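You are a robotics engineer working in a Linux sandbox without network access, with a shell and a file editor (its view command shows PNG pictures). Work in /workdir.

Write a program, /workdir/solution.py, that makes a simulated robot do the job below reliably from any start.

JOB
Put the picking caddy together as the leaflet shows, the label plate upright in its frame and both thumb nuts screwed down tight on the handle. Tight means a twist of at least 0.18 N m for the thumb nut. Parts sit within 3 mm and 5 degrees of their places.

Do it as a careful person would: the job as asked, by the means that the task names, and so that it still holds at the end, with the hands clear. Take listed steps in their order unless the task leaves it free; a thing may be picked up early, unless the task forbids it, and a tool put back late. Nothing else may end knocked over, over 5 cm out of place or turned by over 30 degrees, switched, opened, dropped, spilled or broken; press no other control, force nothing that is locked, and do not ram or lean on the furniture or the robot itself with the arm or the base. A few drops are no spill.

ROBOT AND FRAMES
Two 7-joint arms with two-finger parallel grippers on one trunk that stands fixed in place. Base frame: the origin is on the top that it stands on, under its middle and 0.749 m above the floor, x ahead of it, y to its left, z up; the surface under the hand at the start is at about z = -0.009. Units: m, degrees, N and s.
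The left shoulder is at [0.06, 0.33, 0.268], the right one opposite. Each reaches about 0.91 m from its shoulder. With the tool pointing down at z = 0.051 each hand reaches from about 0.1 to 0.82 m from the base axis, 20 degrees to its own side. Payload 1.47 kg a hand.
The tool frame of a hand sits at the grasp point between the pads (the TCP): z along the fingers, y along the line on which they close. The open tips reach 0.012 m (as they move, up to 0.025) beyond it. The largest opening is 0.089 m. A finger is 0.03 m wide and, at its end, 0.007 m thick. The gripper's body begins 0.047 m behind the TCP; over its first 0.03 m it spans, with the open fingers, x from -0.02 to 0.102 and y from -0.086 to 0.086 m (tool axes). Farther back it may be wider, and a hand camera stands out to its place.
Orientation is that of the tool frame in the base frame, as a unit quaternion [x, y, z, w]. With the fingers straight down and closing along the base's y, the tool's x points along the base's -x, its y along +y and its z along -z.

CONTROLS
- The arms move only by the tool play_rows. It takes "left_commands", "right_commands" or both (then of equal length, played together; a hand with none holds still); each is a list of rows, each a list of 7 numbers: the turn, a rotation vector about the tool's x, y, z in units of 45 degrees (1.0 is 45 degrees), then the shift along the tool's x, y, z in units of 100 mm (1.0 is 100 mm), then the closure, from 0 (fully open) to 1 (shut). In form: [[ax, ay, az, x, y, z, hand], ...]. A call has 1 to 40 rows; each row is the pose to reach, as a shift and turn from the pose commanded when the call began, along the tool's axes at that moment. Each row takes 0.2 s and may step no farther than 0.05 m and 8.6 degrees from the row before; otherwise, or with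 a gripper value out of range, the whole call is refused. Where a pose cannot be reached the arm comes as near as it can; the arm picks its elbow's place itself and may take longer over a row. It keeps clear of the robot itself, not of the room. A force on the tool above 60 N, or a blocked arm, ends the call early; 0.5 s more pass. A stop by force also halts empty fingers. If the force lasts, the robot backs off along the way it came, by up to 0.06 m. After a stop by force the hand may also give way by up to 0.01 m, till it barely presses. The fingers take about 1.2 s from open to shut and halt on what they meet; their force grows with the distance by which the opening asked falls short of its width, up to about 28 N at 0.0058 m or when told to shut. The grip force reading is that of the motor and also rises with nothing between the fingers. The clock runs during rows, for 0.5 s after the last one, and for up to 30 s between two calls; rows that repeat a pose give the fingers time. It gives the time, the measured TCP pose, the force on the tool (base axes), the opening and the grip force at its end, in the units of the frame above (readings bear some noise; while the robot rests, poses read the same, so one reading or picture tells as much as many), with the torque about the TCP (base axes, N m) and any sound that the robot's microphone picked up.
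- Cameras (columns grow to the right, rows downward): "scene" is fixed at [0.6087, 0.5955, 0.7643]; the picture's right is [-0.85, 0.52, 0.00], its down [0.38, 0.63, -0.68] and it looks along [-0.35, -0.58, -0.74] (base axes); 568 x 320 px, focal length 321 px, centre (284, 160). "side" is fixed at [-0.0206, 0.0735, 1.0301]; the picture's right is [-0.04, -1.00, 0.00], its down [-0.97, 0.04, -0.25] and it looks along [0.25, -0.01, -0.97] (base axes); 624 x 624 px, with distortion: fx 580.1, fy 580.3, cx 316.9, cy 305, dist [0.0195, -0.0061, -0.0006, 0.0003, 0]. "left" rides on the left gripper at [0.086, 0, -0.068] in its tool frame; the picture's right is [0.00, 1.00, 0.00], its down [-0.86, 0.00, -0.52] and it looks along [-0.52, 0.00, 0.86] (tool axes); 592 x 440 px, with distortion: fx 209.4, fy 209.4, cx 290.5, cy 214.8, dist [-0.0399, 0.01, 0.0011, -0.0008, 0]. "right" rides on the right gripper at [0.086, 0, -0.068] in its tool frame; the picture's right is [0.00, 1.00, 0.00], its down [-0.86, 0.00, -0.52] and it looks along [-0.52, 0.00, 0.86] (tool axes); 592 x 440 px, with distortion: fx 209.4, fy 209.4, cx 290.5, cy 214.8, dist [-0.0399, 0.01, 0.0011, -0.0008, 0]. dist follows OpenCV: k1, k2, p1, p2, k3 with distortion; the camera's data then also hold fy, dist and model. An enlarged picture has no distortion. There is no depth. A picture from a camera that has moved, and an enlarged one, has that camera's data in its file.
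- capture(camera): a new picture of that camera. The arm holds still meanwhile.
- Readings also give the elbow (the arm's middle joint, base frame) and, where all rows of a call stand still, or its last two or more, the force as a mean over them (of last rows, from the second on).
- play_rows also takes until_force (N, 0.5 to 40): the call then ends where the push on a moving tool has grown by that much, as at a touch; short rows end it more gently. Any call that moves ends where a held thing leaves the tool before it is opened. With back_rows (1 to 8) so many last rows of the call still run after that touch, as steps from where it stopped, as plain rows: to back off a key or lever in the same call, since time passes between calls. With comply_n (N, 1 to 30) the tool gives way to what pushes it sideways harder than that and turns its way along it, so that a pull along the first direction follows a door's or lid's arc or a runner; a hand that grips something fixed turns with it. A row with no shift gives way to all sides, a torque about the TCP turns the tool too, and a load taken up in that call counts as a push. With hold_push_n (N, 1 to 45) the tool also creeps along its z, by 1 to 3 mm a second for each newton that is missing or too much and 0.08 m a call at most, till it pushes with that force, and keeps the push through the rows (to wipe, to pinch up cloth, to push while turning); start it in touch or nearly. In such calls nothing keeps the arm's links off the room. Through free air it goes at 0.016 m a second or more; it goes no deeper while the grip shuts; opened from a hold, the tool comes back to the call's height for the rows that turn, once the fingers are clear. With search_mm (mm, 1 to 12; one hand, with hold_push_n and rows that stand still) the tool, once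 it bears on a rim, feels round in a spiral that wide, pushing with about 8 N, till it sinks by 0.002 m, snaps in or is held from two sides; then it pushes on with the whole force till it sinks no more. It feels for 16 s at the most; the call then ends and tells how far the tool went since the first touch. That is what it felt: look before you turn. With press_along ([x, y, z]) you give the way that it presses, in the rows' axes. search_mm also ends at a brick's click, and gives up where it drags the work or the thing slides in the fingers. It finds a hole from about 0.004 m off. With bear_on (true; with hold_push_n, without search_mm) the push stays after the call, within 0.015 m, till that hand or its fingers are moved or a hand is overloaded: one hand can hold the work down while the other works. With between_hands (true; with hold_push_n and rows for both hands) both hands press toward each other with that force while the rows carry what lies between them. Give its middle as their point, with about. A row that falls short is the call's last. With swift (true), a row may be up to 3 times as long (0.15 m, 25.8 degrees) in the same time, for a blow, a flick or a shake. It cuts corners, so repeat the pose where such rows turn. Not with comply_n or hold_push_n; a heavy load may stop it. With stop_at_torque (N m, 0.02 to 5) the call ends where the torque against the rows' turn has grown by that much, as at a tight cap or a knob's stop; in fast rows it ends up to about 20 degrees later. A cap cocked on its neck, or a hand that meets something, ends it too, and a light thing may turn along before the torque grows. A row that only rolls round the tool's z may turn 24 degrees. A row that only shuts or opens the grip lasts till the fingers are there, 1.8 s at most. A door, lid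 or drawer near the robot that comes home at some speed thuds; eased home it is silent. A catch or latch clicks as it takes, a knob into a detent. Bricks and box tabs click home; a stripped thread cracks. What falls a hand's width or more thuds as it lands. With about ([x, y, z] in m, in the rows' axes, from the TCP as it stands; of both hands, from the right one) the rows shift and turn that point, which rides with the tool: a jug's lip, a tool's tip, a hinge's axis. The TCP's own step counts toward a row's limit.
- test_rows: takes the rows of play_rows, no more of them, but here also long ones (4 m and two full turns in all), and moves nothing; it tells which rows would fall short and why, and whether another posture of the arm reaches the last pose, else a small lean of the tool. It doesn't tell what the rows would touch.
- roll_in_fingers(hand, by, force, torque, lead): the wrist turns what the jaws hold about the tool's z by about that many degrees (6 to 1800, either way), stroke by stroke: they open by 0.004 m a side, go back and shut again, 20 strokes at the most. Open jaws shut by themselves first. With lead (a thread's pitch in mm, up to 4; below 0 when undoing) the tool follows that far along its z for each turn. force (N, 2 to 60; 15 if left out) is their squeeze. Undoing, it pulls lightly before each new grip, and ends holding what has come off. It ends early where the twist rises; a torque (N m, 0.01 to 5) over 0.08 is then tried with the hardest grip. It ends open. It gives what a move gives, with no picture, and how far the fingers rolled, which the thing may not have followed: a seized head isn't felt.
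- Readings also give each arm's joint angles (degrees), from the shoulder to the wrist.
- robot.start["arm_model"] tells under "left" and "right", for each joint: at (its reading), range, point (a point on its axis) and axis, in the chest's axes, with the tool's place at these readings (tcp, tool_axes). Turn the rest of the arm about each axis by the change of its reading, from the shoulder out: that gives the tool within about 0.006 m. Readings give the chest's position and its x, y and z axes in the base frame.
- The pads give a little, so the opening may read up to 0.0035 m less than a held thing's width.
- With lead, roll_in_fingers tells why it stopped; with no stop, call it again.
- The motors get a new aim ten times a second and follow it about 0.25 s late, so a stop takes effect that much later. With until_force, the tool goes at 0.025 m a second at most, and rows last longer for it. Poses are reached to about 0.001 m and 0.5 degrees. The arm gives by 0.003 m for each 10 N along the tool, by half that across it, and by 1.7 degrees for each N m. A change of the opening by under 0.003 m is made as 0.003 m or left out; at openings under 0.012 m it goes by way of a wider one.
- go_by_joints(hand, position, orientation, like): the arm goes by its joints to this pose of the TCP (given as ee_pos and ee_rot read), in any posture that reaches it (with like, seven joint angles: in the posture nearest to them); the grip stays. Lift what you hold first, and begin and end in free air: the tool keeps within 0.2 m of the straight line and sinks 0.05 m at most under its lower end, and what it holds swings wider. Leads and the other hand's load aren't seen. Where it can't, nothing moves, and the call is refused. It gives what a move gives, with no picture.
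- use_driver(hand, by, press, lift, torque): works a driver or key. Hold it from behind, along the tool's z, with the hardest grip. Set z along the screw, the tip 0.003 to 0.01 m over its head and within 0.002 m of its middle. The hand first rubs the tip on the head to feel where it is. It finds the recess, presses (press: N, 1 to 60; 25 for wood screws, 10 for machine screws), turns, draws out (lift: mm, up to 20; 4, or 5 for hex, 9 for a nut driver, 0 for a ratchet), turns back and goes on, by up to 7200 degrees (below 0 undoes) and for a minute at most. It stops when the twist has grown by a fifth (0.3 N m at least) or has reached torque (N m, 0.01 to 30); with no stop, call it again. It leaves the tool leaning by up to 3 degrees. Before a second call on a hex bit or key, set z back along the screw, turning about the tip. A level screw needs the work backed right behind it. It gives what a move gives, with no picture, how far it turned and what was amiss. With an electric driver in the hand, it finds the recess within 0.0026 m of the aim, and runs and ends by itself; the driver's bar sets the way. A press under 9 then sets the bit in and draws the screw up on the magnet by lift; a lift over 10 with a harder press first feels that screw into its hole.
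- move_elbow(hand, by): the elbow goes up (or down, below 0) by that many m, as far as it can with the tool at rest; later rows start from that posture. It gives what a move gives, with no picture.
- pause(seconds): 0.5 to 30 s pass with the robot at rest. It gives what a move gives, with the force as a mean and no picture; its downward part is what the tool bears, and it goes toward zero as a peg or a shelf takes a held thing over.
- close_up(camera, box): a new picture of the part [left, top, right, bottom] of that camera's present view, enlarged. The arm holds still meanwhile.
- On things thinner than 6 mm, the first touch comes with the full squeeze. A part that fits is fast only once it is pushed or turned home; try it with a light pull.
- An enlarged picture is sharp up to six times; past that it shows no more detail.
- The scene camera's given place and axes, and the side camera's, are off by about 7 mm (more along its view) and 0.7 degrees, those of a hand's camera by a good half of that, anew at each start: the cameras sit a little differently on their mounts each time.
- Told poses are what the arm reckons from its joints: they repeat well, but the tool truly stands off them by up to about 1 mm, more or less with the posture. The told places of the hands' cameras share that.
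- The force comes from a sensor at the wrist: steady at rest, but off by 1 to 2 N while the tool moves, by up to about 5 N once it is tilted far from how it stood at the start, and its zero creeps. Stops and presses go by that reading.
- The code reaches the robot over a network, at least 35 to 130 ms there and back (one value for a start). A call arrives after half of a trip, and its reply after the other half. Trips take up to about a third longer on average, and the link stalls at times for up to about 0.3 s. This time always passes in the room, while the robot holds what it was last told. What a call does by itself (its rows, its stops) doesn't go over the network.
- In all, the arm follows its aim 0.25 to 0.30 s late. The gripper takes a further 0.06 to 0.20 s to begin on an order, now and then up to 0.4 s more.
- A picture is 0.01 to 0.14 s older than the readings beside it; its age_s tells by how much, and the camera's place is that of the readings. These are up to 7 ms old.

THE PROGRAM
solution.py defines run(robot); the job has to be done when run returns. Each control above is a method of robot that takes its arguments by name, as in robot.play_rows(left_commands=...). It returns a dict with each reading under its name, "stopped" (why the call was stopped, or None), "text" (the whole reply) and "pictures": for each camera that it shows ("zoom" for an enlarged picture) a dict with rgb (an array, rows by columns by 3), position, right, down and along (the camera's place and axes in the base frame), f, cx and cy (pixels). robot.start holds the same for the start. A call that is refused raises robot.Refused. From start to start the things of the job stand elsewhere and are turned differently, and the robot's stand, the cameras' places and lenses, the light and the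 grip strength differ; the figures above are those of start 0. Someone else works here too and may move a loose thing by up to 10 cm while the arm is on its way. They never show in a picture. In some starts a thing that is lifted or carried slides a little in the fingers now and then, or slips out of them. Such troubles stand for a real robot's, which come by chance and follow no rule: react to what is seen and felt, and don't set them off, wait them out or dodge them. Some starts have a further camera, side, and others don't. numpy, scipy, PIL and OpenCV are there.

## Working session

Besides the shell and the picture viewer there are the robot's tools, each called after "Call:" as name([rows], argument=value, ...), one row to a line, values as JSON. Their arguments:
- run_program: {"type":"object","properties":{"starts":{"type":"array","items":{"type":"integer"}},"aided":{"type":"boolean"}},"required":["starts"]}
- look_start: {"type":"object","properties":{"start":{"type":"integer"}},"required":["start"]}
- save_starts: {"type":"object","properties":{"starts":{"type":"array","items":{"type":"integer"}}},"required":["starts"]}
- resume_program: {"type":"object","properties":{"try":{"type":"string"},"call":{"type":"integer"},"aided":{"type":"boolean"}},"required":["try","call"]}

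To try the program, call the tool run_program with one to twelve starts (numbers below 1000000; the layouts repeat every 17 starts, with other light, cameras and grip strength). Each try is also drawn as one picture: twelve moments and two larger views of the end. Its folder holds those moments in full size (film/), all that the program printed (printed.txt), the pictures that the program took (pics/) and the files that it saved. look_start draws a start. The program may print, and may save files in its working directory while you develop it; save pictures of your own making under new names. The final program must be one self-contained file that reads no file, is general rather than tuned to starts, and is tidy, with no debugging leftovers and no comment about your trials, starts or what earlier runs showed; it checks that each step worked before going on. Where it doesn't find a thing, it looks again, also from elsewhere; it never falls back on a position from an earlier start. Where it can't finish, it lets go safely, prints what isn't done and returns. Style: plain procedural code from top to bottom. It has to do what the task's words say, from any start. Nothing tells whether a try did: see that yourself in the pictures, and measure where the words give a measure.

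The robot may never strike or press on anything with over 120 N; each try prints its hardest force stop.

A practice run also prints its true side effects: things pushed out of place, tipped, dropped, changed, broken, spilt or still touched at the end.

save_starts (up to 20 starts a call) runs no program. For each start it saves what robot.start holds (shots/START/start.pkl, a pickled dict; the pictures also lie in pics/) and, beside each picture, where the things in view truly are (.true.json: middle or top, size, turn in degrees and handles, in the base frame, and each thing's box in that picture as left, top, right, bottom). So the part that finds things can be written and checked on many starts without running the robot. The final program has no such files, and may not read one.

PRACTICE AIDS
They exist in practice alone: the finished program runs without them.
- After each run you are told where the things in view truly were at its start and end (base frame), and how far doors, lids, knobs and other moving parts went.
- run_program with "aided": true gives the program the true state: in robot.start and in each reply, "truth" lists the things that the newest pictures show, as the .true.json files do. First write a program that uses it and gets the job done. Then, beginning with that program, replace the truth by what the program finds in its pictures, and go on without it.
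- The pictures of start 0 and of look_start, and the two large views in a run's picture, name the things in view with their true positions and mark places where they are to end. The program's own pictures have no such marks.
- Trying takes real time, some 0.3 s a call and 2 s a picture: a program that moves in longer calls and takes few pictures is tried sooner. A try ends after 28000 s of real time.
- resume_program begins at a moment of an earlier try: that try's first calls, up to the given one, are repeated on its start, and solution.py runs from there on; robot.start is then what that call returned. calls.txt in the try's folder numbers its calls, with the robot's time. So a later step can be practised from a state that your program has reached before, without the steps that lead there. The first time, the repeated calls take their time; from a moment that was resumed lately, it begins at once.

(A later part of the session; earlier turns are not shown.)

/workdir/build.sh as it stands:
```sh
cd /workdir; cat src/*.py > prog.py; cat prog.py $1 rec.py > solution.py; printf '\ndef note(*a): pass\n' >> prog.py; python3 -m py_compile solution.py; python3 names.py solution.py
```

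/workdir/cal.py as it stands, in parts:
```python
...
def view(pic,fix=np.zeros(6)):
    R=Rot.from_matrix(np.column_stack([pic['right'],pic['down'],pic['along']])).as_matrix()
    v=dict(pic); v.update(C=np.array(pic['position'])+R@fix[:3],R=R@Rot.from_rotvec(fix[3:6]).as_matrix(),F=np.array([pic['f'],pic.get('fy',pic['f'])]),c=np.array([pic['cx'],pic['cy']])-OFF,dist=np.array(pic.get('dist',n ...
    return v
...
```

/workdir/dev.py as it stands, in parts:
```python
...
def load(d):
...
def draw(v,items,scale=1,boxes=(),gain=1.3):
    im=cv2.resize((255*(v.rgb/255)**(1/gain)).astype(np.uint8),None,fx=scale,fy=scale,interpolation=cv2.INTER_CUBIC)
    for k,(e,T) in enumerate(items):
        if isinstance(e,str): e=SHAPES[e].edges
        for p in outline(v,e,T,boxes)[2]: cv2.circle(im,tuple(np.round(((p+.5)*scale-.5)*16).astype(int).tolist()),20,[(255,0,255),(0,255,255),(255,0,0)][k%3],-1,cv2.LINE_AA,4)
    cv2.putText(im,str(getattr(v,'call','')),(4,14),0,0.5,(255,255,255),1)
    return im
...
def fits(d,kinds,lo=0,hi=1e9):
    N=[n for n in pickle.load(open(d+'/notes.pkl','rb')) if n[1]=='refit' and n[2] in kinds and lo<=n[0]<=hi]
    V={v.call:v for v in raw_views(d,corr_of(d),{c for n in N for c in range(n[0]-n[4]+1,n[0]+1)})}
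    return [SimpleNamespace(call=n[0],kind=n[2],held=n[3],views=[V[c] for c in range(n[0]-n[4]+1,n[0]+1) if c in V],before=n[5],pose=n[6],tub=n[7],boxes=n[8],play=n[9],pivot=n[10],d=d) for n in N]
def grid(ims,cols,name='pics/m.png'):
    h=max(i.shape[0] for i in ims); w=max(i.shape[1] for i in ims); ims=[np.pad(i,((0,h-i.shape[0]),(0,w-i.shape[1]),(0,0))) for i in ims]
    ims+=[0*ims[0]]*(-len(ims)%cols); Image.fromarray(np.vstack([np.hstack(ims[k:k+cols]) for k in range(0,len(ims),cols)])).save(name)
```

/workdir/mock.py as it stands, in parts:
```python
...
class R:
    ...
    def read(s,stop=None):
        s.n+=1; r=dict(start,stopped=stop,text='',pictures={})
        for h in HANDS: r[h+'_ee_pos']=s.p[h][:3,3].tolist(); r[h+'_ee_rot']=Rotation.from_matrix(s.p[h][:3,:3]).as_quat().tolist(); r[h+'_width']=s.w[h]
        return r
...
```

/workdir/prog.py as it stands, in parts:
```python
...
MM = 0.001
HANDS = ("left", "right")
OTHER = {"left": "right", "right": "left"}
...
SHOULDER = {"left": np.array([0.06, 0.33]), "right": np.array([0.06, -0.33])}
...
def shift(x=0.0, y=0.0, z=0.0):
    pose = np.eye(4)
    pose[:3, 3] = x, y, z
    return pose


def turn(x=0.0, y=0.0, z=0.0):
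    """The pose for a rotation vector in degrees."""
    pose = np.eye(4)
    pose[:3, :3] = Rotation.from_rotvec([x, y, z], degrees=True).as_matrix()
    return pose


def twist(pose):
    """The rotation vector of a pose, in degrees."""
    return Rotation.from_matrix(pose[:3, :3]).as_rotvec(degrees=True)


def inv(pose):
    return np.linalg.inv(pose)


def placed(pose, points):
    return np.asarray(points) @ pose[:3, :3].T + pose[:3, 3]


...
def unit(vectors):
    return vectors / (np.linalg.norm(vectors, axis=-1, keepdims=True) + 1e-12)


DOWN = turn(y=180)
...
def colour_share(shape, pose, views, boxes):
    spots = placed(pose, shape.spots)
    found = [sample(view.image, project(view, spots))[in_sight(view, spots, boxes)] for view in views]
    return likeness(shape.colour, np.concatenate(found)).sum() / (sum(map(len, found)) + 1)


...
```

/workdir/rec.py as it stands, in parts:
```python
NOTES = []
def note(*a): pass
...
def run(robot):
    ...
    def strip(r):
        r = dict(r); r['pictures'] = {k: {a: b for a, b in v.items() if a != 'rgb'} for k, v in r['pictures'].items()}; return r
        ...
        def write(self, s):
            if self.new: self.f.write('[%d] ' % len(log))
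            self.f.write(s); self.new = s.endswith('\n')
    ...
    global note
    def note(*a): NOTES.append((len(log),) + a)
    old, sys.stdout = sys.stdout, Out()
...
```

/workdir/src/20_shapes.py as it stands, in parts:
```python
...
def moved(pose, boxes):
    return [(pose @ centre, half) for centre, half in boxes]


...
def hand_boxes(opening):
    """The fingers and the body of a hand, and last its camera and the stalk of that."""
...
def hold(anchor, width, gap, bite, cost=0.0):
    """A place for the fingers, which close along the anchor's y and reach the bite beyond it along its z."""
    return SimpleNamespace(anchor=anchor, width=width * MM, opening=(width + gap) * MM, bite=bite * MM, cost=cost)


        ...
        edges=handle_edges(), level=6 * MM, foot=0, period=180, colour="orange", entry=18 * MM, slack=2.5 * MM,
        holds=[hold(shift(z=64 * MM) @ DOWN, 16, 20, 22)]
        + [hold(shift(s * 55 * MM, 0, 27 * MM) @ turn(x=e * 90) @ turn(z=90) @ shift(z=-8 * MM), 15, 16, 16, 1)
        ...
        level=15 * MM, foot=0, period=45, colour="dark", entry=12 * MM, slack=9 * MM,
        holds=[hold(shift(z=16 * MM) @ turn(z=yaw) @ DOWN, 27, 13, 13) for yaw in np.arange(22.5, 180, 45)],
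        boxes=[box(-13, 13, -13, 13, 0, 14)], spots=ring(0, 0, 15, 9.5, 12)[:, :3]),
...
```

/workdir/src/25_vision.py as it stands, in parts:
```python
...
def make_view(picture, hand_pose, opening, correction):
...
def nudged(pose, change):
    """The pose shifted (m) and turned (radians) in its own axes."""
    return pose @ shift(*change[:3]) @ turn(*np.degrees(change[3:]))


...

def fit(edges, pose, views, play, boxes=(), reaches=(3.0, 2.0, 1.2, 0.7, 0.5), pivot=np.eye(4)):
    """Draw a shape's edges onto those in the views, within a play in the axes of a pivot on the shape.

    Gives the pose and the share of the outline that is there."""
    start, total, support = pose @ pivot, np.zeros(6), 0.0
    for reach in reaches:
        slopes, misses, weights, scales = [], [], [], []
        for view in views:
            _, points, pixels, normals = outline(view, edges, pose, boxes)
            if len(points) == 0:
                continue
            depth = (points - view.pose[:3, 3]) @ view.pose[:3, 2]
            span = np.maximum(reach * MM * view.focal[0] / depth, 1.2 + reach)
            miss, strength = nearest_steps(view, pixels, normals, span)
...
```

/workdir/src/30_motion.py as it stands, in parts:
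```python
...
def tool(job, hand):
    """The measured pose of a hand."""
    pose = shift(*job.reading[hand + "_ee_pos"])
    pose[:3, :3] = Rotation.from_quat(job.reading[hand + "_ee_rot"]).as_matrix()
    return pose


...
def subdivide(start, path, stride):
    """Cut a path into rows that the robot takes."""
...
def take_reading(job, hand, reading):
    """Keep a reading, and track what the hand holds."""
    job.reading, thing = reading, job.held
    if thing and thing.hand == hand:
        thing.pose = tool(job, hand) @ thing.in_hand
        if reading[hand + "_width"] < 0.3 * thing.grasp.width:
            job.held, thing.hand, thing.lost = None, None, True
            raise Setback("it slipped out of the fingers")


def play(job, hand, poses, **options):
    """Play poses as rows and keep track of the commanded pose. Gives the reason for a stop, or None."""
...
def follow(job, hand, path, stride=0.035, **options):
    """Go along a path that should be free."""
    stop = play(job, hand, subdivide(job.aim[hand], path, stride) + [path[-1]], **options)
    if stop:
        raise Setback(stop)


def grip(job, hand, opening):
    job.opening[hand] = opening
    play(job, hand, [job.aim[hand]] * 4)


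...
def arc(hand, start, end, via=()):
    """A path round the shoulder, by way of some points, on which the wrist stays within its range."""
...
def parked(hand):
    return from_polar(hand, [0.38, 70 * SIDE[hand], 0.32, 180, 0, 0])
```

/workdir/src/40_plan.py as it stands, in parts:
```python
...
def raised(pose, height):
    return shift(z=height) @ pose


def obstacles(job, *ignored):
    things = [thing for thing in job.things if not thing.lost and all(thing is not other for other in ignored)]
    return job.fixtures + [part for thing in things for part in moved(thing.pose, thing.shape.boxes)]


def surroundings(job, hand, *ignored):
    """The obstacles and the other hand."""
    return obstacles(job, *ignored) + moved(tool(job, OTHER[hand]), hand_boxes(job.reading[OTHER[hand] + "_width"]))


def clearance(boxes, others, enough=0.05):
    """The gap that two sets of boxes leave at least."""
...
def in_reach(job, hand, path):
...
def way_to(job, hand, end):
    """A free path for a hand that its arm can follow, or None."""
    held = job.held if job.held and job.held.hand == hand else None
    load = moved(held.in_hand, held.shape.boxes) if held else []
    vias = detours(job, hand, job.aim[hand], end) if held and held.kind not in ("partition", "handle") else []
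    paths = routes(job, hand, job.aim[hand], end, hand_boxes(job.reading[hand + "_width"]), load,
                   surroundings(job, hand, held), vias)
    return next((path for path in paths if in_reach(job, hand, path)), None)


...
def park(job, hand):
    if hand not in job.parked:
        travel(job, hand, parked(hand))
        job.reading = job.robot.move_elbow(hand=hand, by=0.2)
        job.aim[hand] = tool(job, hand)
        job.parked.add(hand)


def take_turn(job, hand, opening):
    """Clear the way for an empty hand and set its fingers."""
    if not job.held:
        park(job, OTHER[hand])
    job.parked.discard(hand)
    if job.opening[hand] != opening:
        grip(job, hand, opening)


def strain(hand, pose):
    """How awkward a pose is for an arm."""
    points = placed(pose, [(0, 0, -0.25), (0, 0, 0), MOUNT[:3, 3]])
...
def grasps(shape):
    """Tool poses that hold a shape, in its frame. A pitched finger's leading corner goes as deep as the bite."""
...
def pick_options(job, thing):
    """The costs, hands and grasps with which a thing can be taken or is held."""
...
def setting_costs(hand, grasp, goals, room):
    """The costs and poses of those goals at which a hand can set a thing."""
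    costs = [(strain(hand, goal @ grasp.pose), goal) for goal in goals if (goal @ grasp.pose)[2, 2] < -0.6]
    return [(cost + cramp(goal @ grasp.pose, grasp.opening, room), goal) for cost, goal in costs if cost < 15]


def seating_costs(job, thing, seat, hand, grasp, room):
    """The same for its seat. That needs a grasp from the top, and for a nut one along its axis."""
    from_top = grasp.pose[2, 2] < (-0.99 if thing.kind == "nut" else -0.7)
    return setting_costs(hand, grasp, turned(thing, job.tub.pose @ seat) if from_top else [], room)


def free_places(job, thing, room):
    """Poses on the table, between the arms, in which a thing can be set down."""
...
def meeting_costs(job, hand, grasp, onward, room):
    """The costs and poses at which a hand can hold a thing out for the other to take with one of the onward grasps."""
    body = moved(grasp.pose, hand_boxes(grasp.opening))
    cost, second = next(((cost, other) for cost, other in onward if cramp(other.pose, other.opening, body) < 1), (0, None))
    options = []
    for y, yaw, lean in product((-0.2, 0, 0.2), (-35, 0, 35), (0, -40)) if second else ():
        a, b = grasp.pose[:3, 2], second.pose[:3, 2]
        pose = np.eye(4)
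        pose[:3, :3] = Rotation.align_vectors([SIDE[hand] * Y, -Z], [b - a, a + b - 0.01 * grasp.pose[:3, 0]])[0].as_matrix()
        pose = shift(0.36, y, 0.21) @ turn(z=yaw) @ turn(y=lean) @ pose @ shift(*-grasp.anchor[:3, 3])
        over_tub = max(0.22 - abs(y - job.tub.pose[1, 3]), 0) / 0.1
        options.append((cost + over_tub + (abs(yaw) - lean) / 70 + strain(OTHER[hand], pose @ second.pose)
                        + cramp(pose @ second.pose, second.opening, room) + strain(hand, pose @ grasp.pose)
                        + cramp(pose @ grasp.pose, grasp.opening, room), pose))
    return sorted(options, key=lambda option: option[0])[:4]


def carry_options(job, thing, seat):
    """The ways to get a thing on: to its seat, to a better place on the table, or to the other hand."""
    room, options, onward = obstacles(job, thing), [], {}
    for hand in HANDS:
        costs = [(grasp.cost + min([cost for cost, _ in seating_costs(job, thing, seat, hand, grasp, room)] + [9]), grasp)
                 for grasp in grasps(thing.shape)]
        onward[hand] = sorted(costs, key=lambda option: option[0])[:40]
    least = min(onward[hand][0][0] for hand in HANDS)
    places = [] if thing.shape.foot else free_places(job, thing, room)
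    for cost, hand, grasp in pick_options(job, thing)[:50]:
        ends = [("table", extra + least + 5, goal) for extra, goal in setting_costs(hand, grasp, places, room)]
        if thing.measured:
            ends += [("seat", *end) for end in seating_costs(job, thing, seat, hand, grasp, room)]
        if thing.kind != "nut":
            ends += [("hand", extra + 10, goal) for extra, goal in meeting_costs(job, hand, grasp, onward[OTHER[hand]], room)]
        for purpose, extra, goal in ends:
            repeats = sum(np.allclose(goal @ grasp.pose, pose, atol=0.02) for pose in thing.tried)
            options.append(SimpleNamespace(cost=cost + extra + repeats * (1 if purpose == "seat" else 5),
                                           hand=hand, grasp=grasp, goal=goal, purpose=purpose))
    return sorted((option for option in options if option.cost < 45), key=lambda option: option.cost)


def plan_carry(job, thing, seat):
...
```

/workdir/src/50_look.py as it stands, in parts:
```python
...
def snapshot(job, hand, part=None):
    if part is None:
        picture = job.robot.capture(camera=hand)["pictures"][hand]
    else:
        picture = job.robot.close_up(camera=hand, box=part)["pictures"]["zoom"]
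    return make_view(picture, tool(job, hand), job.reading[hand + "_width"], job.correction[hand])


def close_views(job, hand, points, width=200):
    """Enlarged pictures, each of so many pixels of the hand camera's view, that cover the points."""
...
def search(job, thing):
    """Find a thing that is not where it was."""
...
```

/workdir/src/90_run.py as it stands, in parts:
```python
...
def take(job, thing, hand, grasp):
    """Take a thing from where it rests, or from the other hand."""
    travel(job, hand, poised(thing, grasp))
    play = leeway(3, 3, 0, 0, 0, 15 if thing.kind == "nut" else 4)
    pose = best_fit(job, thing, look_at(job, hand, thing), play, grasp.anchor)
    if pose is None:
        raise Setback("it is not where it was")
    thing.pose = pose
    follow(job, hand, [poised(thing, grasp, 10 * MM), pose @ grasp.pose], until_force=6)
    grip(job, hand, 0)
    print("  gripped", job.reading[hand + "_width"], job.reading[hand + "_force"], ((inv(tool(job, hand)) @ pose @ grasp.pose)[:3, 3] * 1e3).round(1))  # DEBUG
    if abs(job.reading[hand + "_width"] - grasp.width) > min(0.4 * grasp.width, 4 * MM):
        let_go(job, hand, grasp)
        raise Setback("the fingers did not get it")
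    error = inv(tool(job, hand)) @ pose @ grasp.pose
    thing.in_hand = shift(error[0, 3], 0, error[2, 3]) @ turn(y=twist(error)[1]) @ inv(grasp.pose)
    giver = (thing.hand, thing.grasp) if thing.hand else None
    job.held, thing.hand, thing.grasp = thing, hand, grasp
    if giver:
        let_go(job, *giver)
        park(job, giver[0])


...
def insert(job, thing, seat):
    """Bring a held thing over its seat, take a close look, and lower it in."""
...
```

```bash
cd /workdir && grep "plan\|SETBACK\|DONE\|left the\|search" runs/014_start5/log.txt | cut -c1-110 | head -36; for s in 13 14; do echo == $s; grep "plan\|SETBACK\|DONE\|left the\|search" runs/014_start$s/log.txt | cut -c1-90 | head -50; done
```

```text
[70]  plan partition right seat0.0 [  0.37  22.79   0.07 250.08   0.    -0.  ] [  0.47  60.87   0.07 211.95   
[92] DONE partition
[99]  plan divider left seat0.3 [  0.29  -9.75   0.07 192.65  -0.     0.  ] [  0.39 -46.44   0.07 229.09  -0. 
[119]  plan divider left seat0.8 [  0.39 -46.17   0.07 228.75  -0.     0.  ] [  0.39 -46.19   0.07  49.14  -0.
[139] SETBACK divider it is not in its place
[152]   search [ 5.1  2.8 -0.3]
[156]  plan divider left seat1.0 [  0.39 -47.05   0.07 230.87  -0.    -0.  ] [  0.39 -46.21   0.07 229.22  -0.
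[174] DONE divider
[177]  plan divider left seat0.0 [  0.28   0.28   0.07 182.62  -0.     0.  ] [  0.35 -56.33   0.07 239.19  -0.
[199]  plan divider left seat0.5 [  0.35 -56.09   0.07 238.94  -0.     0.  ] [  0.35 -56.11   0.07  58.9   -0.
[216] DONE divider
[219]  plan divider left seat0.0 [  0.28  10.56   0.07 172.1    0.     0.  ] [  0.34 -37.01   0.07 219.6   -0.
[226]    play stopped in row 4 (left hand): the held thing left the tool; the commanded pose is now the measur
[226] SETBACK divider it slipped out of the fingers
[239]   search [-10.8  14.1 -98.7]
[243]  plan divider left seat1.0 [  0.28  10.55   0.07 172.25  -0.    -0.  ] [  0.34 -37.01   0.07 219.6   -0.
[267]  plan divider right seat0.9 [  0.53  59.66   0.07 122.55  -0.     0.  ] [  0.53  59.64   0.07 302.95  -0
[286] DONE divider
[292]  plan divider left seat0.3 [  0.29  20.27   0.07 162.19   0.     0.  ] [  0.28 -47.74   0.07 230.49  -0.
[311] DONE divider
[314]  plan label left seat4.4 [ 0.17  0.31  0.06 92.99  0.    0.  ] [  0.29 -59.36   0.09 152.03  -0.     0. 
[332] DONE label
[336]  plan handle left seat0.2 [  0.63 -66.73   0.06 174.82   0.     0.  ] [  0.34 -46.76   0.14 139.61  -0. 
[359] DONE handle
[366]  plan nut right table9.9 [  0.11  67.62   0.03 151.48 -18.92  23.28] [  0.32  40.47   0.03 117.03  11.48
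[379]  plan nut right seat0.3 [  0.32  41.19   0.02 161.31   0.    -0.  ] [  0.39  52.09   0.1  198.14  -0.   
[401] SETBACK nut it is not in its place
[414] SETBACK nut it is nowhere to be seen
[452]  plan nut right table6.9 [  0.26  71.05   0.02 180.64   0.    -0.  ] [  0.29  46.4    0.02 156.1    0.  
[488]  plan nut right table7.2 [  0.29  46.4    0.02 156.1    0.    -0.  ] [  0.32  41.19   0.02 161.31   0.  
[541]  plan nut right table6.9 [  0.32  41.19   0.02 161.31   0.    -0.  ] [  0.32  41.19   0.02 206.31   0.  
[594]  plan nut right table6.9 [  0.32  41.19   0.02 161.31   0.    -0.  ] [  0.52  39.52   0.02 207.98   0.  
== 13
[70]  plan partition right seat0.0 [  0.38  16.18   0.06 259.66  -0.    -0.  ] [  0.44  57
[100]  plan partition left seat0.3 [  0.37 -50.98   0.06 147.26   0.    -0.  ] [  0.37 -51
[108]    play stopped in row 5 (left hand): the held thing left the tool; the commanded po
[108] SETBACK partition it slipped out of the fingers
[121]   search [ -1.8   1.  -98.4]
[125]  plan partition left seat1.0 [  0.38 -51.3    0.06 147.66   0.    -0.  ] [  0.37 -51
[153]  plan partition right seat1.3 [  0.44  57.63   0.06 218.77   0.    -0.  ] [  0.44  5
[176] DONE partition
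[183]  plan divider left seat0.3 [  0.29 -18.22   0.06 204.5    0.     0.  ] [  0.43 -49.5
[204]  plan divider left seat0.6 [  0.43 -49.58   0.06 235.6    0.     0.  ] [  0.43 -49.5
[211]    play stopped in row 5 (left hand): the held thing left the tool; the commanded po
[211] SETBACK divider it slipped out of the fingers
[224]   search [ -2.1   0.  -99.6]
[228]  plan divider left seat1.0 [  0.43 -49.68   0.06 235.73  -0.    -0.  ] [  0.43 -49.5
[250]  plan divider left seat1.6 [  0.43 -49.65   0.06 235.98   0.     0.  ] [  0.43 -49.6
[272]  plan divider left seat0.0 [  0.27  -8.65   0.06 194.45  -0.     0.  ] [  0.39 -59.1
[294]  plan divider left seat0.4 [  0.39 -59.2    0.07 244.87  -0.     0.  ] [  0.39 -59.1
[301]    play stopped in row 5 (left hand): the held thing left the tool; the commanded po
[301] SETBACK divider it slipped out of the fingers
[314]   search [ -1.9  -0.4 -99.3]
[318]  plan divider left seat1.0 [  0.39 -59.03   0.06 244.72  -0.    -0.  ] [  0.39 -59.1
[337] DONE divider
[340]  plan divider left seat0.0 [  0.26   1.83   0.06 183.98  -0.     0.  ] [  0.36 -42.0
[358] DONE divider
[361]  plan divider left seat0.0 [  0.27  12.63   0.06 173.16   0.     0.  ] [  0.32 -52.8
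[383]  plan divider left seat0.5 [  0.32 -52.84   0.06 238.74   0.     0.  ] [  0.32 -52.7
[405]  plan divider left seat1.0 [  0.32 -52.84   0.07 239.41   0.     0.  ] [  0.32 -52.8
[427]  plan divider left seat1.5 [  0.32 -52.88   0.07 238.87   0.     0.  ] [  0.32 -52.8
[434]    play stopped in row 24 (left hand): the held thing left the tool; the commanded p
[434] SETBACK divider it slipped out of the fingers
[438]  plan label left seat4.2 [  0.17 -16.95   0.06 115.71  14.82   2.29] [  0.34 -63.   
[457] DONE label
[464]  plan handle right seat0.3 [  0.3   11.11   0.06 248.17  -0.    -0.  ] [  0.44  57.6
[493]  plan handle left seat0.3 [  0.37 -50.96   0.13 147.01  -1.87  -0.2 ] [  0.37 -51.12
[515] DONE handle
[541]  plan nut right table10.2 [  0.12  25.13   0.02 183.55 -14.39  26.32] [  0.3   34.58
[554]  plan nut right seat1.0 [  0.29  35.31   0.02 167.19   0.    -0.  ] [  0.36  46.77  
[576] SETBACK nut it is not in its place
[589] SETBACK nut it is nowhere to be seen
[597]  plan nut left seat0.7 [  0.58 -73.28   0.02 235.19  -0.     0.  ] [  0.29 -38.93   
[619] SETBACK nut it is not in its place
[632] SETBACK nut it is nowhere to be seen
== 14
[70]  plan partition right seat0.1 [  0.37  12.28   0.07 264.36   0.    -0.  ] [  0.41  55
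[92] DONE partition
[96]  plan divider right seat0.0 [  0.6   63.75   0.07 124.04   0.     0.  ] [  0.41  47.8
[121]  plan divider left seat0.8 [  0.45 -52.25   0.07 238.86   0.    -0.  ] [  0.45 -52.3
[143]  plan divider left seat1.0 [  0.45 -52.13   0.07 239.42   0.    -0.  ] [  0.45 -52.1
[164]  plan divider left seat1.5 [  0.45 -52.14   0.07 239.35   0.     0.  ] [  0.45 -52.1
[186]  plan divider left seat0.0 [  0.27 -14.64   0.07 202.12   0.     0.  ] [  0.42 -61.5
[208]  plan divider left seat0.3 [  0.42 -61.54   0.07 248.56   0.     0.  ] [  0.42 -61.5
[230]  plan divider left seat1.0 [  0.42 -61.55   0.07 248.37   0.    -0.  ] [  0.42 -61.5
[253]  plan divider left seat1.3 [  0.42 -61.59   0.07 247.88   0.    -0.  ] [  0.42 -61.5
[276]  plan divider left seat0.1 [  0.26  -4.17   0.07 191.52   0.     0.  ] [  0.38 -45.7
[297]  plan divider left seat0.7 [  0.38 -45.84   0.07 232.7    0.    -0.  ] [  0.38 -45.8
[312] SETBACK divider it slipped out of the fingers
[325]   search [  0.8   0.1 -22.3]
[329]  plan divider left seat1.0 [  0.38 -45.98   0.07 233.26   0.     0.  ] [  0.38 -45.8
[350]  plan divider left seat1.7 [  0.38 -45.79   0.07 232.46   0.     0.  ] [  0.38 -45.8
[372]  plan divider left seat0.1 [  0.25   7.11   0.07 180.19   0.     0.  ] [  0.34 -56.7
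[394]  plan divider left seat0.4 [  0.34 -56.79   0.07 243.57  -0.     0.  ] [  0.34 -56.7
[416]  plan divider left seat1.0 [  0.34 -56.68   0.07 244.04  -0.    -0.  ] [  0.34 -56.7
[438]  plan divider left seat1.4 [  0.34 -56.59   0.07 243.43  -0.    -0.  ] [  0.34 -56.6
[445]    play stopped in row 4 (left hand): the held thing left the tool; the commanded po
[445] SETBACK divider it slipped out of the fingers
[449]  plan label left seat3.7 [  0.17 -26.94   0.07 128.24  14.71   2.94] [  0.37 -65.75 
[485] SETBACK label it does not go in
[486]  plan label left hand19.3 [  0.36 -66.63   0.15 165.47  14.74   2.36] [  0.32 -21.67
[490]  plan label right hand13.9 [  0.57  57.96   0.22 211.5   53.09   0.34] [  0.6   60.1
[503]  plan label right hand13.6 [  0.6   60.09   0.22 210.    52.44   0.04] [  0.6   60.5
[511]  plan handle right seat0.0 [  0.27 -16.24   0.06 209.35   0.     0.  ] [  0.41  55.9
[533] DONE handle
[537]  plan nut right seat1.9 [  0.5    7.38   0.02 154.03  -0.    -0.  ] [  0.34  43.64  
[559] DONE nut
[562]  plan nut right seat2.0 [  0.23  17.05   0.02 185.3   -0.     0.  ] [  0.5   64.19  
[584] DONE nut
```

```bash
cd /workdir && sed -n '/plan label left seat/,/plan handle/p' runs/014_start14/log.txt | cut -c1-220; cat > t13.py <<'E'
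from dev import *
F=fits('runs/014_start14',('label',))
ims=[draw(v,[(f.kind,f.pose)],0.6 if v.rgb.shape[1]>500 else 1,f.boxes) for f in F for v in f.views[:2]]
grid(ims[:8],4)
E
python3 t13.py
```

```text
[449]  plan label left seat3.7 [  0.17 -26.94   0.07 128.24  14.71   2.94] [  0.37 -65.75   0.1  162.56  14.89   1.78] 1 0.003 [ 0.  0. 50.]
[452]   refit label  1 [6.9 1.7 0. ] [-0.   0.   2.8] 0.43 0.93
[454]   gripped 0.0032 [0.8, 0.1, -0.1] [-0.2 -0.3  0.2]
[460]   refit tub  4 [-0.5  2.2  0. ] [ 0.  -0.   0.2] 0.43 0.95
[461]   refit label held 1 [-0. -0. -0.] [ 0. -0. -0.] 0.71 0.78
[462]   spy hover [-5.4  0.5  0.9] tilt 0 in tub [-82.5   3.5 119.4]
[463]   down [-0.3 -0.8 35.2] [0.0, -0.1, -0.3] [0.02, 0.0, 0.0]
[464]    play  9.1 0.8 [2.3, -3.5, 6.7] 0.0032 []
[464]   feel [-2.2  3.9 27.6] ['clock: 622.2', 'the left tool went since the first touch: [-0.0049, -0.002, -0.002]']
[465]   spy stuck [-7.2  0.4 -0.1] tilt 5 in tub [-87.3   5.1  88.4]
[466]    play  5.9 0.2 [0.0, 0.0, -0.5] 0.0028 []
[470]   refit tub  4 [-0.4  0.1  0. ] [ 0.  -0.   0.1] 0.52 0.94
[471]   refit label held 1 [-0.   0.3  0. ] [ 0. -0. -0.] 0.62 0.88
[472]   spy hover [-6.6  0.4  0.6] tilt 4 in tub [-88.5   8.4 115.4]
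[473]   down [ 0.2  0.3 27. ] [-0.4, -0.1, 0.6] [0.02, 0.03, 0.01]
[474]    play  4.9 0.9 [-1.6, -0.1, 7.4] 0.0032 []
[474]   feel [ 3.5 -2.9 25.1] ['clock: 645.7', 'the left tool went since the first touch: [0.0024, 0.0037, -0.0019]']
[475]   spy stuck [-8.5  1.2 -0.1] tilt 9 in tub [-81.1  11.5  86.4]
[479]   refit tub  3 [0.  0.7 0. ] [ 0.   0.  -0.7] 0.32 0.93
[480]   refit label held 1 [-0.  -0.2 -0. ] [-0. -0.  0.] 0.56 0.74
[481]   spy hover [-8.5  1.   0.1] tilt 9 in tub [-81.1  10.9 118.4]
[482]   down [ 0.3  0.2 24.6] [-0.4, -0.1, 0.3] [0.05, 0.01, 0.0]
[483]    play  5.9 2.5 [4.8, -4.2, 7.4] 0.0032 []
[483]   feel [-4.8  2.8 22.2] ['clock: 669.5', 'the left tool went since the first touch: [-0.0036, -0.0038, -0.002]']
[484]   spy stuck [-10.6  -0.5  -1.7] tilt 12 in tub [-85.8   5.3  85.4]
[485]    play  7.7 0.9 [0.1, 0.0, -0.2] 0.0028 []
[485] SETBACK label it does not go in
[486]  plan label left hand19.3 [  0.36 -66.63   0.15 165.47  14.74   2.36] [  0.32 -21.67   0.22 291.67 -52.38  -0.  ] 0 0.003 [ 0.  0. 50.]
[490]  plan label right hand13.9 [  0.57  57.96   0.22 211.5   53.09   0.34] [  0.6   60.1    0.22 209.9   52.62  -0.  ] 1 0.003 [30.  0. 25.]
[493]   refit label held 1 [ 1.3 -1.9 -0. ] [ 0.  -0.   0.3] 0.37 0.76
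[495]   gripped 0.0032 [1.0, 0.0, 0.2] [-0.1 -0.3  0.1]
[503]  plan label right hand13.6 [  0.6   60.09   0.22 210.    52.44   0.04] [  0.6   60.56   0.22 174.44  43.11 -30.18] 0 0.003 [30.  0. 25.]
[511]  plan handle right seat0.0 [  0.27 -16.24   0.06 209.35   0.     0.  ] [  0.41  55.92   0.14 220.45   0.    -0.  ] 1 0.016 [ 0.  0. 64.]
```

View /workdir/pics/m.png

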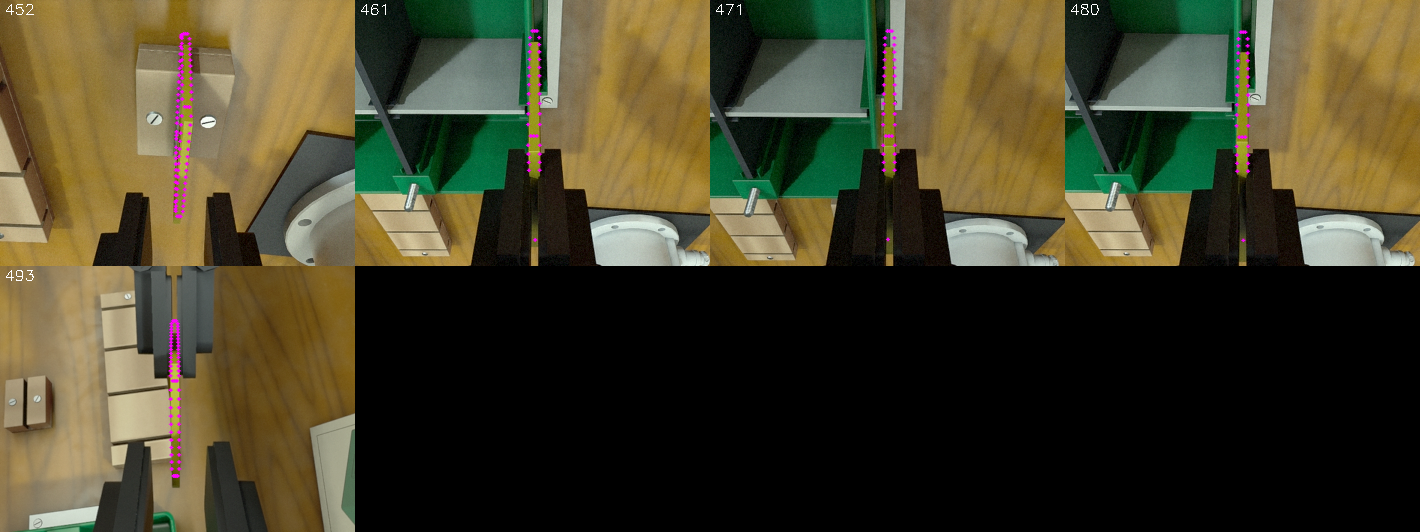

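```bash
cd /workdir && cp -r src src_v2 && cat > ed.py <<'E'
def sub(p,old,new,count=1):
    p='/workdir/src/'+p if '/' not in p else p
    s=open(p).read(); assert s.count(old)>=1,('missing',p,old[:60]); assert count!=1 or s.count(old)==1,('many',p,old[:60]); open(p,'w').write(s.replace(old,new))
def fn(p,name,new):
    import re
    p='/workdir/src/'+p; s=open(p).read(); a=s.index('def %s('%name); m=re.search(r'\n\n\n(?=\S)',s[a:]); b=a+m.start() if m else len(s.rstrip('\n'))
    if new.strip(): open(p,'w').write(s[:a]+new.strip('\n')+s[b:])
    else: open(p,'w').write(s[:a-3]+s[b:])
E
python3 - <<'E'
from ed import *
# ---- shapes
sub('20_shapes.py','''holds=[hold(shift(z=16 * MM) @ turn(z=yaw) @ DOWN, 27, 13, 13) for yaw in np.arange(22.5, 180, 45)],''',
 '''holds=[hold(shift(z=16 * MM) @ turn(z=22.5 * k) @ DOWN, 27, 13, 13, 0 if k % 2 else 3) for k in range(8)],''')
sub('20_shapes.py','''holds=[hold(shift(z=64 * MM) @ DOWN, 16, 20, 22)]''','''holds=[hold(shift(z=56 * MM) @ turn(x=roll) @ DOWN @ shift(z=-8 * MM), 16, 20, 22, abs(roll) / 6) for roll in (0, -35, 35)]''')
# ---- fit: the prior stays at the given pose
sub('25_vision.py','''def fit(edges, pose, views, play, boxes=(), reaches=(3.0, 2.0, 1.2, 0.7, 0.5), pivot=np.eye(4)):''',
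 '''def fit(edges, pose, views, play, boxes=(), reaches=(3.0, 2.0, 1.2, 0.7, 0.5), pivot=np.eye(4), guess=np.zeros(6)):''')
sub('25_vision.py','''    start, total, support = pose @ pivot, np.zeros(6), 0.0
''','''    start, total, support = pose @ pivot, guess.copy(), 0.0
    pose = nudged(start, total) @ inv(pivot)
''')
# ---- motion: the grasp carries the place in the hand
sub('30_motion.py','tool(job, hand) @ thing.in_hand','tool(job, hand) @ inv(thing.grasp.pose)')
# ---- plan
fn('40_plan.py','routes','''
def gap_along(path, boxes, room, enough):
    return min(clearance(moved(pose, boxes), room, enough) for pose in [path[0]] + subdivide(path[0], path[1:], 0.015))


def climb(pose, height, boxes, room):
    """Two poses by which a hand rises to a height: straight at first, and once clear away from the arms' columns."""
    away = min((pose[:2, 3] - column for column in SHOULDER.values()), key=np.linalg.norm)
    rise, berth = max(height - pose[2, 3], 0), max(0.18 - np.linalg.norm(away), 0)
    top = shift(*unit(away) * berth, rise) @ pose
    bends = [raised(pose, lift) for lift in np.arange(15 * MM, rise, 15 * MM) if berth]
    return [next((bend for bend in bends if gap_along([bend, top], boxes, room, 6 * MM) > 5 * MM), raised(pose, rise)), top]


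def routes(job, hand, start, end, body, load, room, vias=()):
    """Paths up, round the shoulder and down on which a hand's body and its load stay clear of the room."""
    tight = []
    for via, height in product([*vias, ()], (0.13, 0.17, 0.21, 0.27, 0.37)):
        up, down = (climb(pose, job.table + height, body + load, room) for pose in (start, end))
        across = arc(hand, up[1], down[1], via)
        gap = gap_along(up[1:] + across, body + load, room, 12 * MM)
        if gap > 1 * MM and gap_along([end] + down, body, room, 1 * MM) > 0:
            stops = [start] + up + across + [down[0], end]
            path = [b for a, b in zip(stops, stops[1:-1]) if not np.allclose(a, b, atol=1e-4)] + [end]
            if gap < 12 * MM:
                tight.insert(0, path)
            else:
                yield path
    yield from tight
''')
sub('40_plan.py','moved(held.in_hand, held.shape.boxes)','moved(inv(held.grasp.pose), held.shape.boxes)')
fn('40_plan.py','take_turn','''
def take_turn(job, hand, opening):
    """Clear the way for an empty hand, and set its fingers in free air."""
    if not job.held:
        park(job, OTHER[hand])
    job.parked.discard(hand)
    if job.opening[hand] != opening:
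        if job.aim[hand][2, 3] < job.table + 0.12:
            follow(job, hand, climb(job.aim[hand], job.table + 0.13, hand_boxes(job.opening[hand]), obstacles(job)))
        grip(job, hand, opening)
''')
sub('40_plan.py','''    return sorted(options, key=lambda option: option[0])[:4]
''','''    return [(cost, pose, second) for cost, pose in sorted(options, key=lambda option: option[0])[:4]]
''')
fn('40_plan.py','carry_options','''
def carry_options(job, thing, seat):
    """The ways to get a thing on: to its seat, to a better place on the table, or to the other hand."""
    room, options, onward = obstacles(job, thing), [], {}
    for hand in HANDS:
        costs = [(grasp.cost + min([cost for cost, _ in seating_costs(job, thing, seat, hand, grasp, room)] + [9]), grasp)
                 for grasp in grasps(thing.shape)]
        onward[hand] = sorted(costs, key=lambda option: option[0])[:60]
    least = min(onward[hand][0][0] for hand in HANDS)
    places = [] if thing.shape.foot else free_places(job, thing, room)
    for cost, hand, grasp in pick_options(job, thing)[:50]:
        ends = [("table", extra + least + 5, goal, None) for extra, goal in setting_costs(hand, grasp, places, room)]
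        if thing.measured:
            ends += [("seat", *end, None) for end in seating_costs(job, thing, seat, hand, grasp, room)]
        if thing.kind != "nut":
            ends += [("hand", extra + 10, *rest) for extra, *rest in meeting_costs(job, hand, grasp, onward[OTHER[hand]], room)]
        for purpose, extra, goal, second in ends:
            repeats = sum(np.allclose(goal @ grasp.pose, pose, atol=0.02) for pose in thing.tried)
            options.append(SimpleNamespace(cost=cost + extra + repeats * (1 if purpose == "seat" else 5),
                                           hand=hand, grasp=grasp, goal=goal, purpose=purpose, second=second))
    return sorted((option for option in options if option.cost < 45), key=lambda option: option.cost)
''')
# ---- look
fn('50_look.py','best_fit','''
def best_fit(job, thing, views, play, pivot=np.eye(4), tries=8):
    """Fit a thing from several starts within its play. Tells whether the views bear it out, and if so keeps its pose."""
    boxes = obstacles(job, thing) + [part for hand in HANDS for part in hand_now(job, hand)[:-2] if hand == thing.hand]
    guesses = [np.zeros(6), *np.random.default_rng(0).uniform(-play, play, (tries - 1, 6))]
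    pose, support = max((fit(thing.shape.edges, thing.pose, views, play, boxes, pivot=pivot, guess=guess)
                         for guess in guesses), key=lambda result: result[1])
    share = colour_share(thing.shape, pose, views, boxes) if views else 0
    print("  refit", thing.kind, "held" if thing.hand else "", len(views), ((inv(thing.pose @ pivot) @ pose @ pivot)[:3, 3] * 1e3).round(1), twist(inv(thing.pose @ pivot) @ pose @ pivot).round(1), round(support, 2), round(share, 2))  # DEBUG
    note("refit", thing.kind, thing.hand, [view.call for view in views], thing.pose, pose, job.tub.pose, boxes, play, pivot)  # DEBUG
    if support > 0.3 and share > 0.4:
        thing.pose = pose
    return thing.pose is pose
''')
fn('50_look.py','look_at','''
def look_at(job, hand, *things):
    return [view for thing in things for view in close_views(job, hand, placed(thing.pose, thing.shape.edges[:, :3]))]


def look_twice(job, hand, *things):
    """Close pictures from where a hand is and, for the depth, from a step to its side."""
    views, here, body = look_at(job, hand, *things), job.aim[hand], hand_boxes(job.opening[hand])
    room = surroundings(job, hand)
    for y, z in product((0.05, -0.05, 0.025, -0.025), (-0.015, -0.04)):
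        there = here @ shift(0, y, z)
        if gap_along([here, there], body, room, 3 * MM) > 2 * MM and in_reach(job, hand, [there]):
            follow(job, hand, [there], 0.02)
            views += look_at(job, hand, *things)
            follow(job, hand, [here], 0.02)
            break
    return views
''')
sub('40_plan.py','''def surroundings(job, hand, *ignored):
    """The obstacles and the other hand."""
    return obstacles(job, *ignored) + moved(tool(job, OTHER[hand]), hand_boxes(job.reading[OTHER[hand] + "_width"]))''',
'''def hand_now(job, hand):
    return moved(tool(job, hand), hand_boxes(job.reading[hand + "_width"]))


def surroundings(job, hand, *ignored):
    """The obstacles and the other hand."""
    return obstacles(job, *ignored) + hand_now(job, OTHER[hand])''')
sub('50_look.py','''    return make_view(picture, tool(job, hand), job.reading[hand + "_width"], job.correction[hand])''',
'''    view = make_view(picture, tool(job, hand), job.reading[hand + "_width"], job.correction[hand]); view.call = note("view"); return view  # DEBUG
    return make_view(picture, tool(job, hand), job.reading[hand + "_width"], job.correction[hand])''')
sub('/workdir/rec.py','''def note(*a): NOTES.append((len(log),) + a)''','''def note(*a): NOTES.append((len(log),) + a); return len(log)''')
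E
sed -n '/def spy/,/^def let_go/p' src/90_run.py | head -3; python3 - <<'E'
import pickle
s,l=pickle.load(open('/workdir/runs/014_start6/rec.pkl','rb'))
t=[r['truth'] for n,a,r in l if isinstance(r,dict) and r.get('truth')]
print([x for x in t[-1]][:2]); print([x for tt in t for x in tt if x['tilt']>30][:1])
E
```

```text
def spy(job, hand, thing, what):  # DEBUG
    if not job.robot.start.get("truth"): return  # DEBUG
    reply = job.robot.close_up(camera=hand, box=[150, 150, 430, 360] if thing.kind in ("divider", "label") else [230, 200, 350, 290] if thing.kind == "nut" else [70, 30, 510, 360])  # DEBUG
[{'name': 'long partition', 'centre': [0.397, 0.027, -0.002], 'size': [0.196, 0.014, 0.067], 'yaw': 85.0, 'tilt': 90, 'foot_top_z': [-0.009, 0.005]}, {'name': 'short divider', 'centre': [0.291, -0.188, 0.027], 'size': [0.074, 0.003, 0.064], 'yaw': -178.0, 'tilt': 0, 'foot_top_z': [-0.005, 0.059]}]
[{'name': 'long partition', 'centre': [0.397, 0.027, -0.002], 'size': [0.196, 0.014, 0.067], 'yaw': 85.0, 'tilt': 90, 'foot_top_z': [-0.009, 0.005]}]
```

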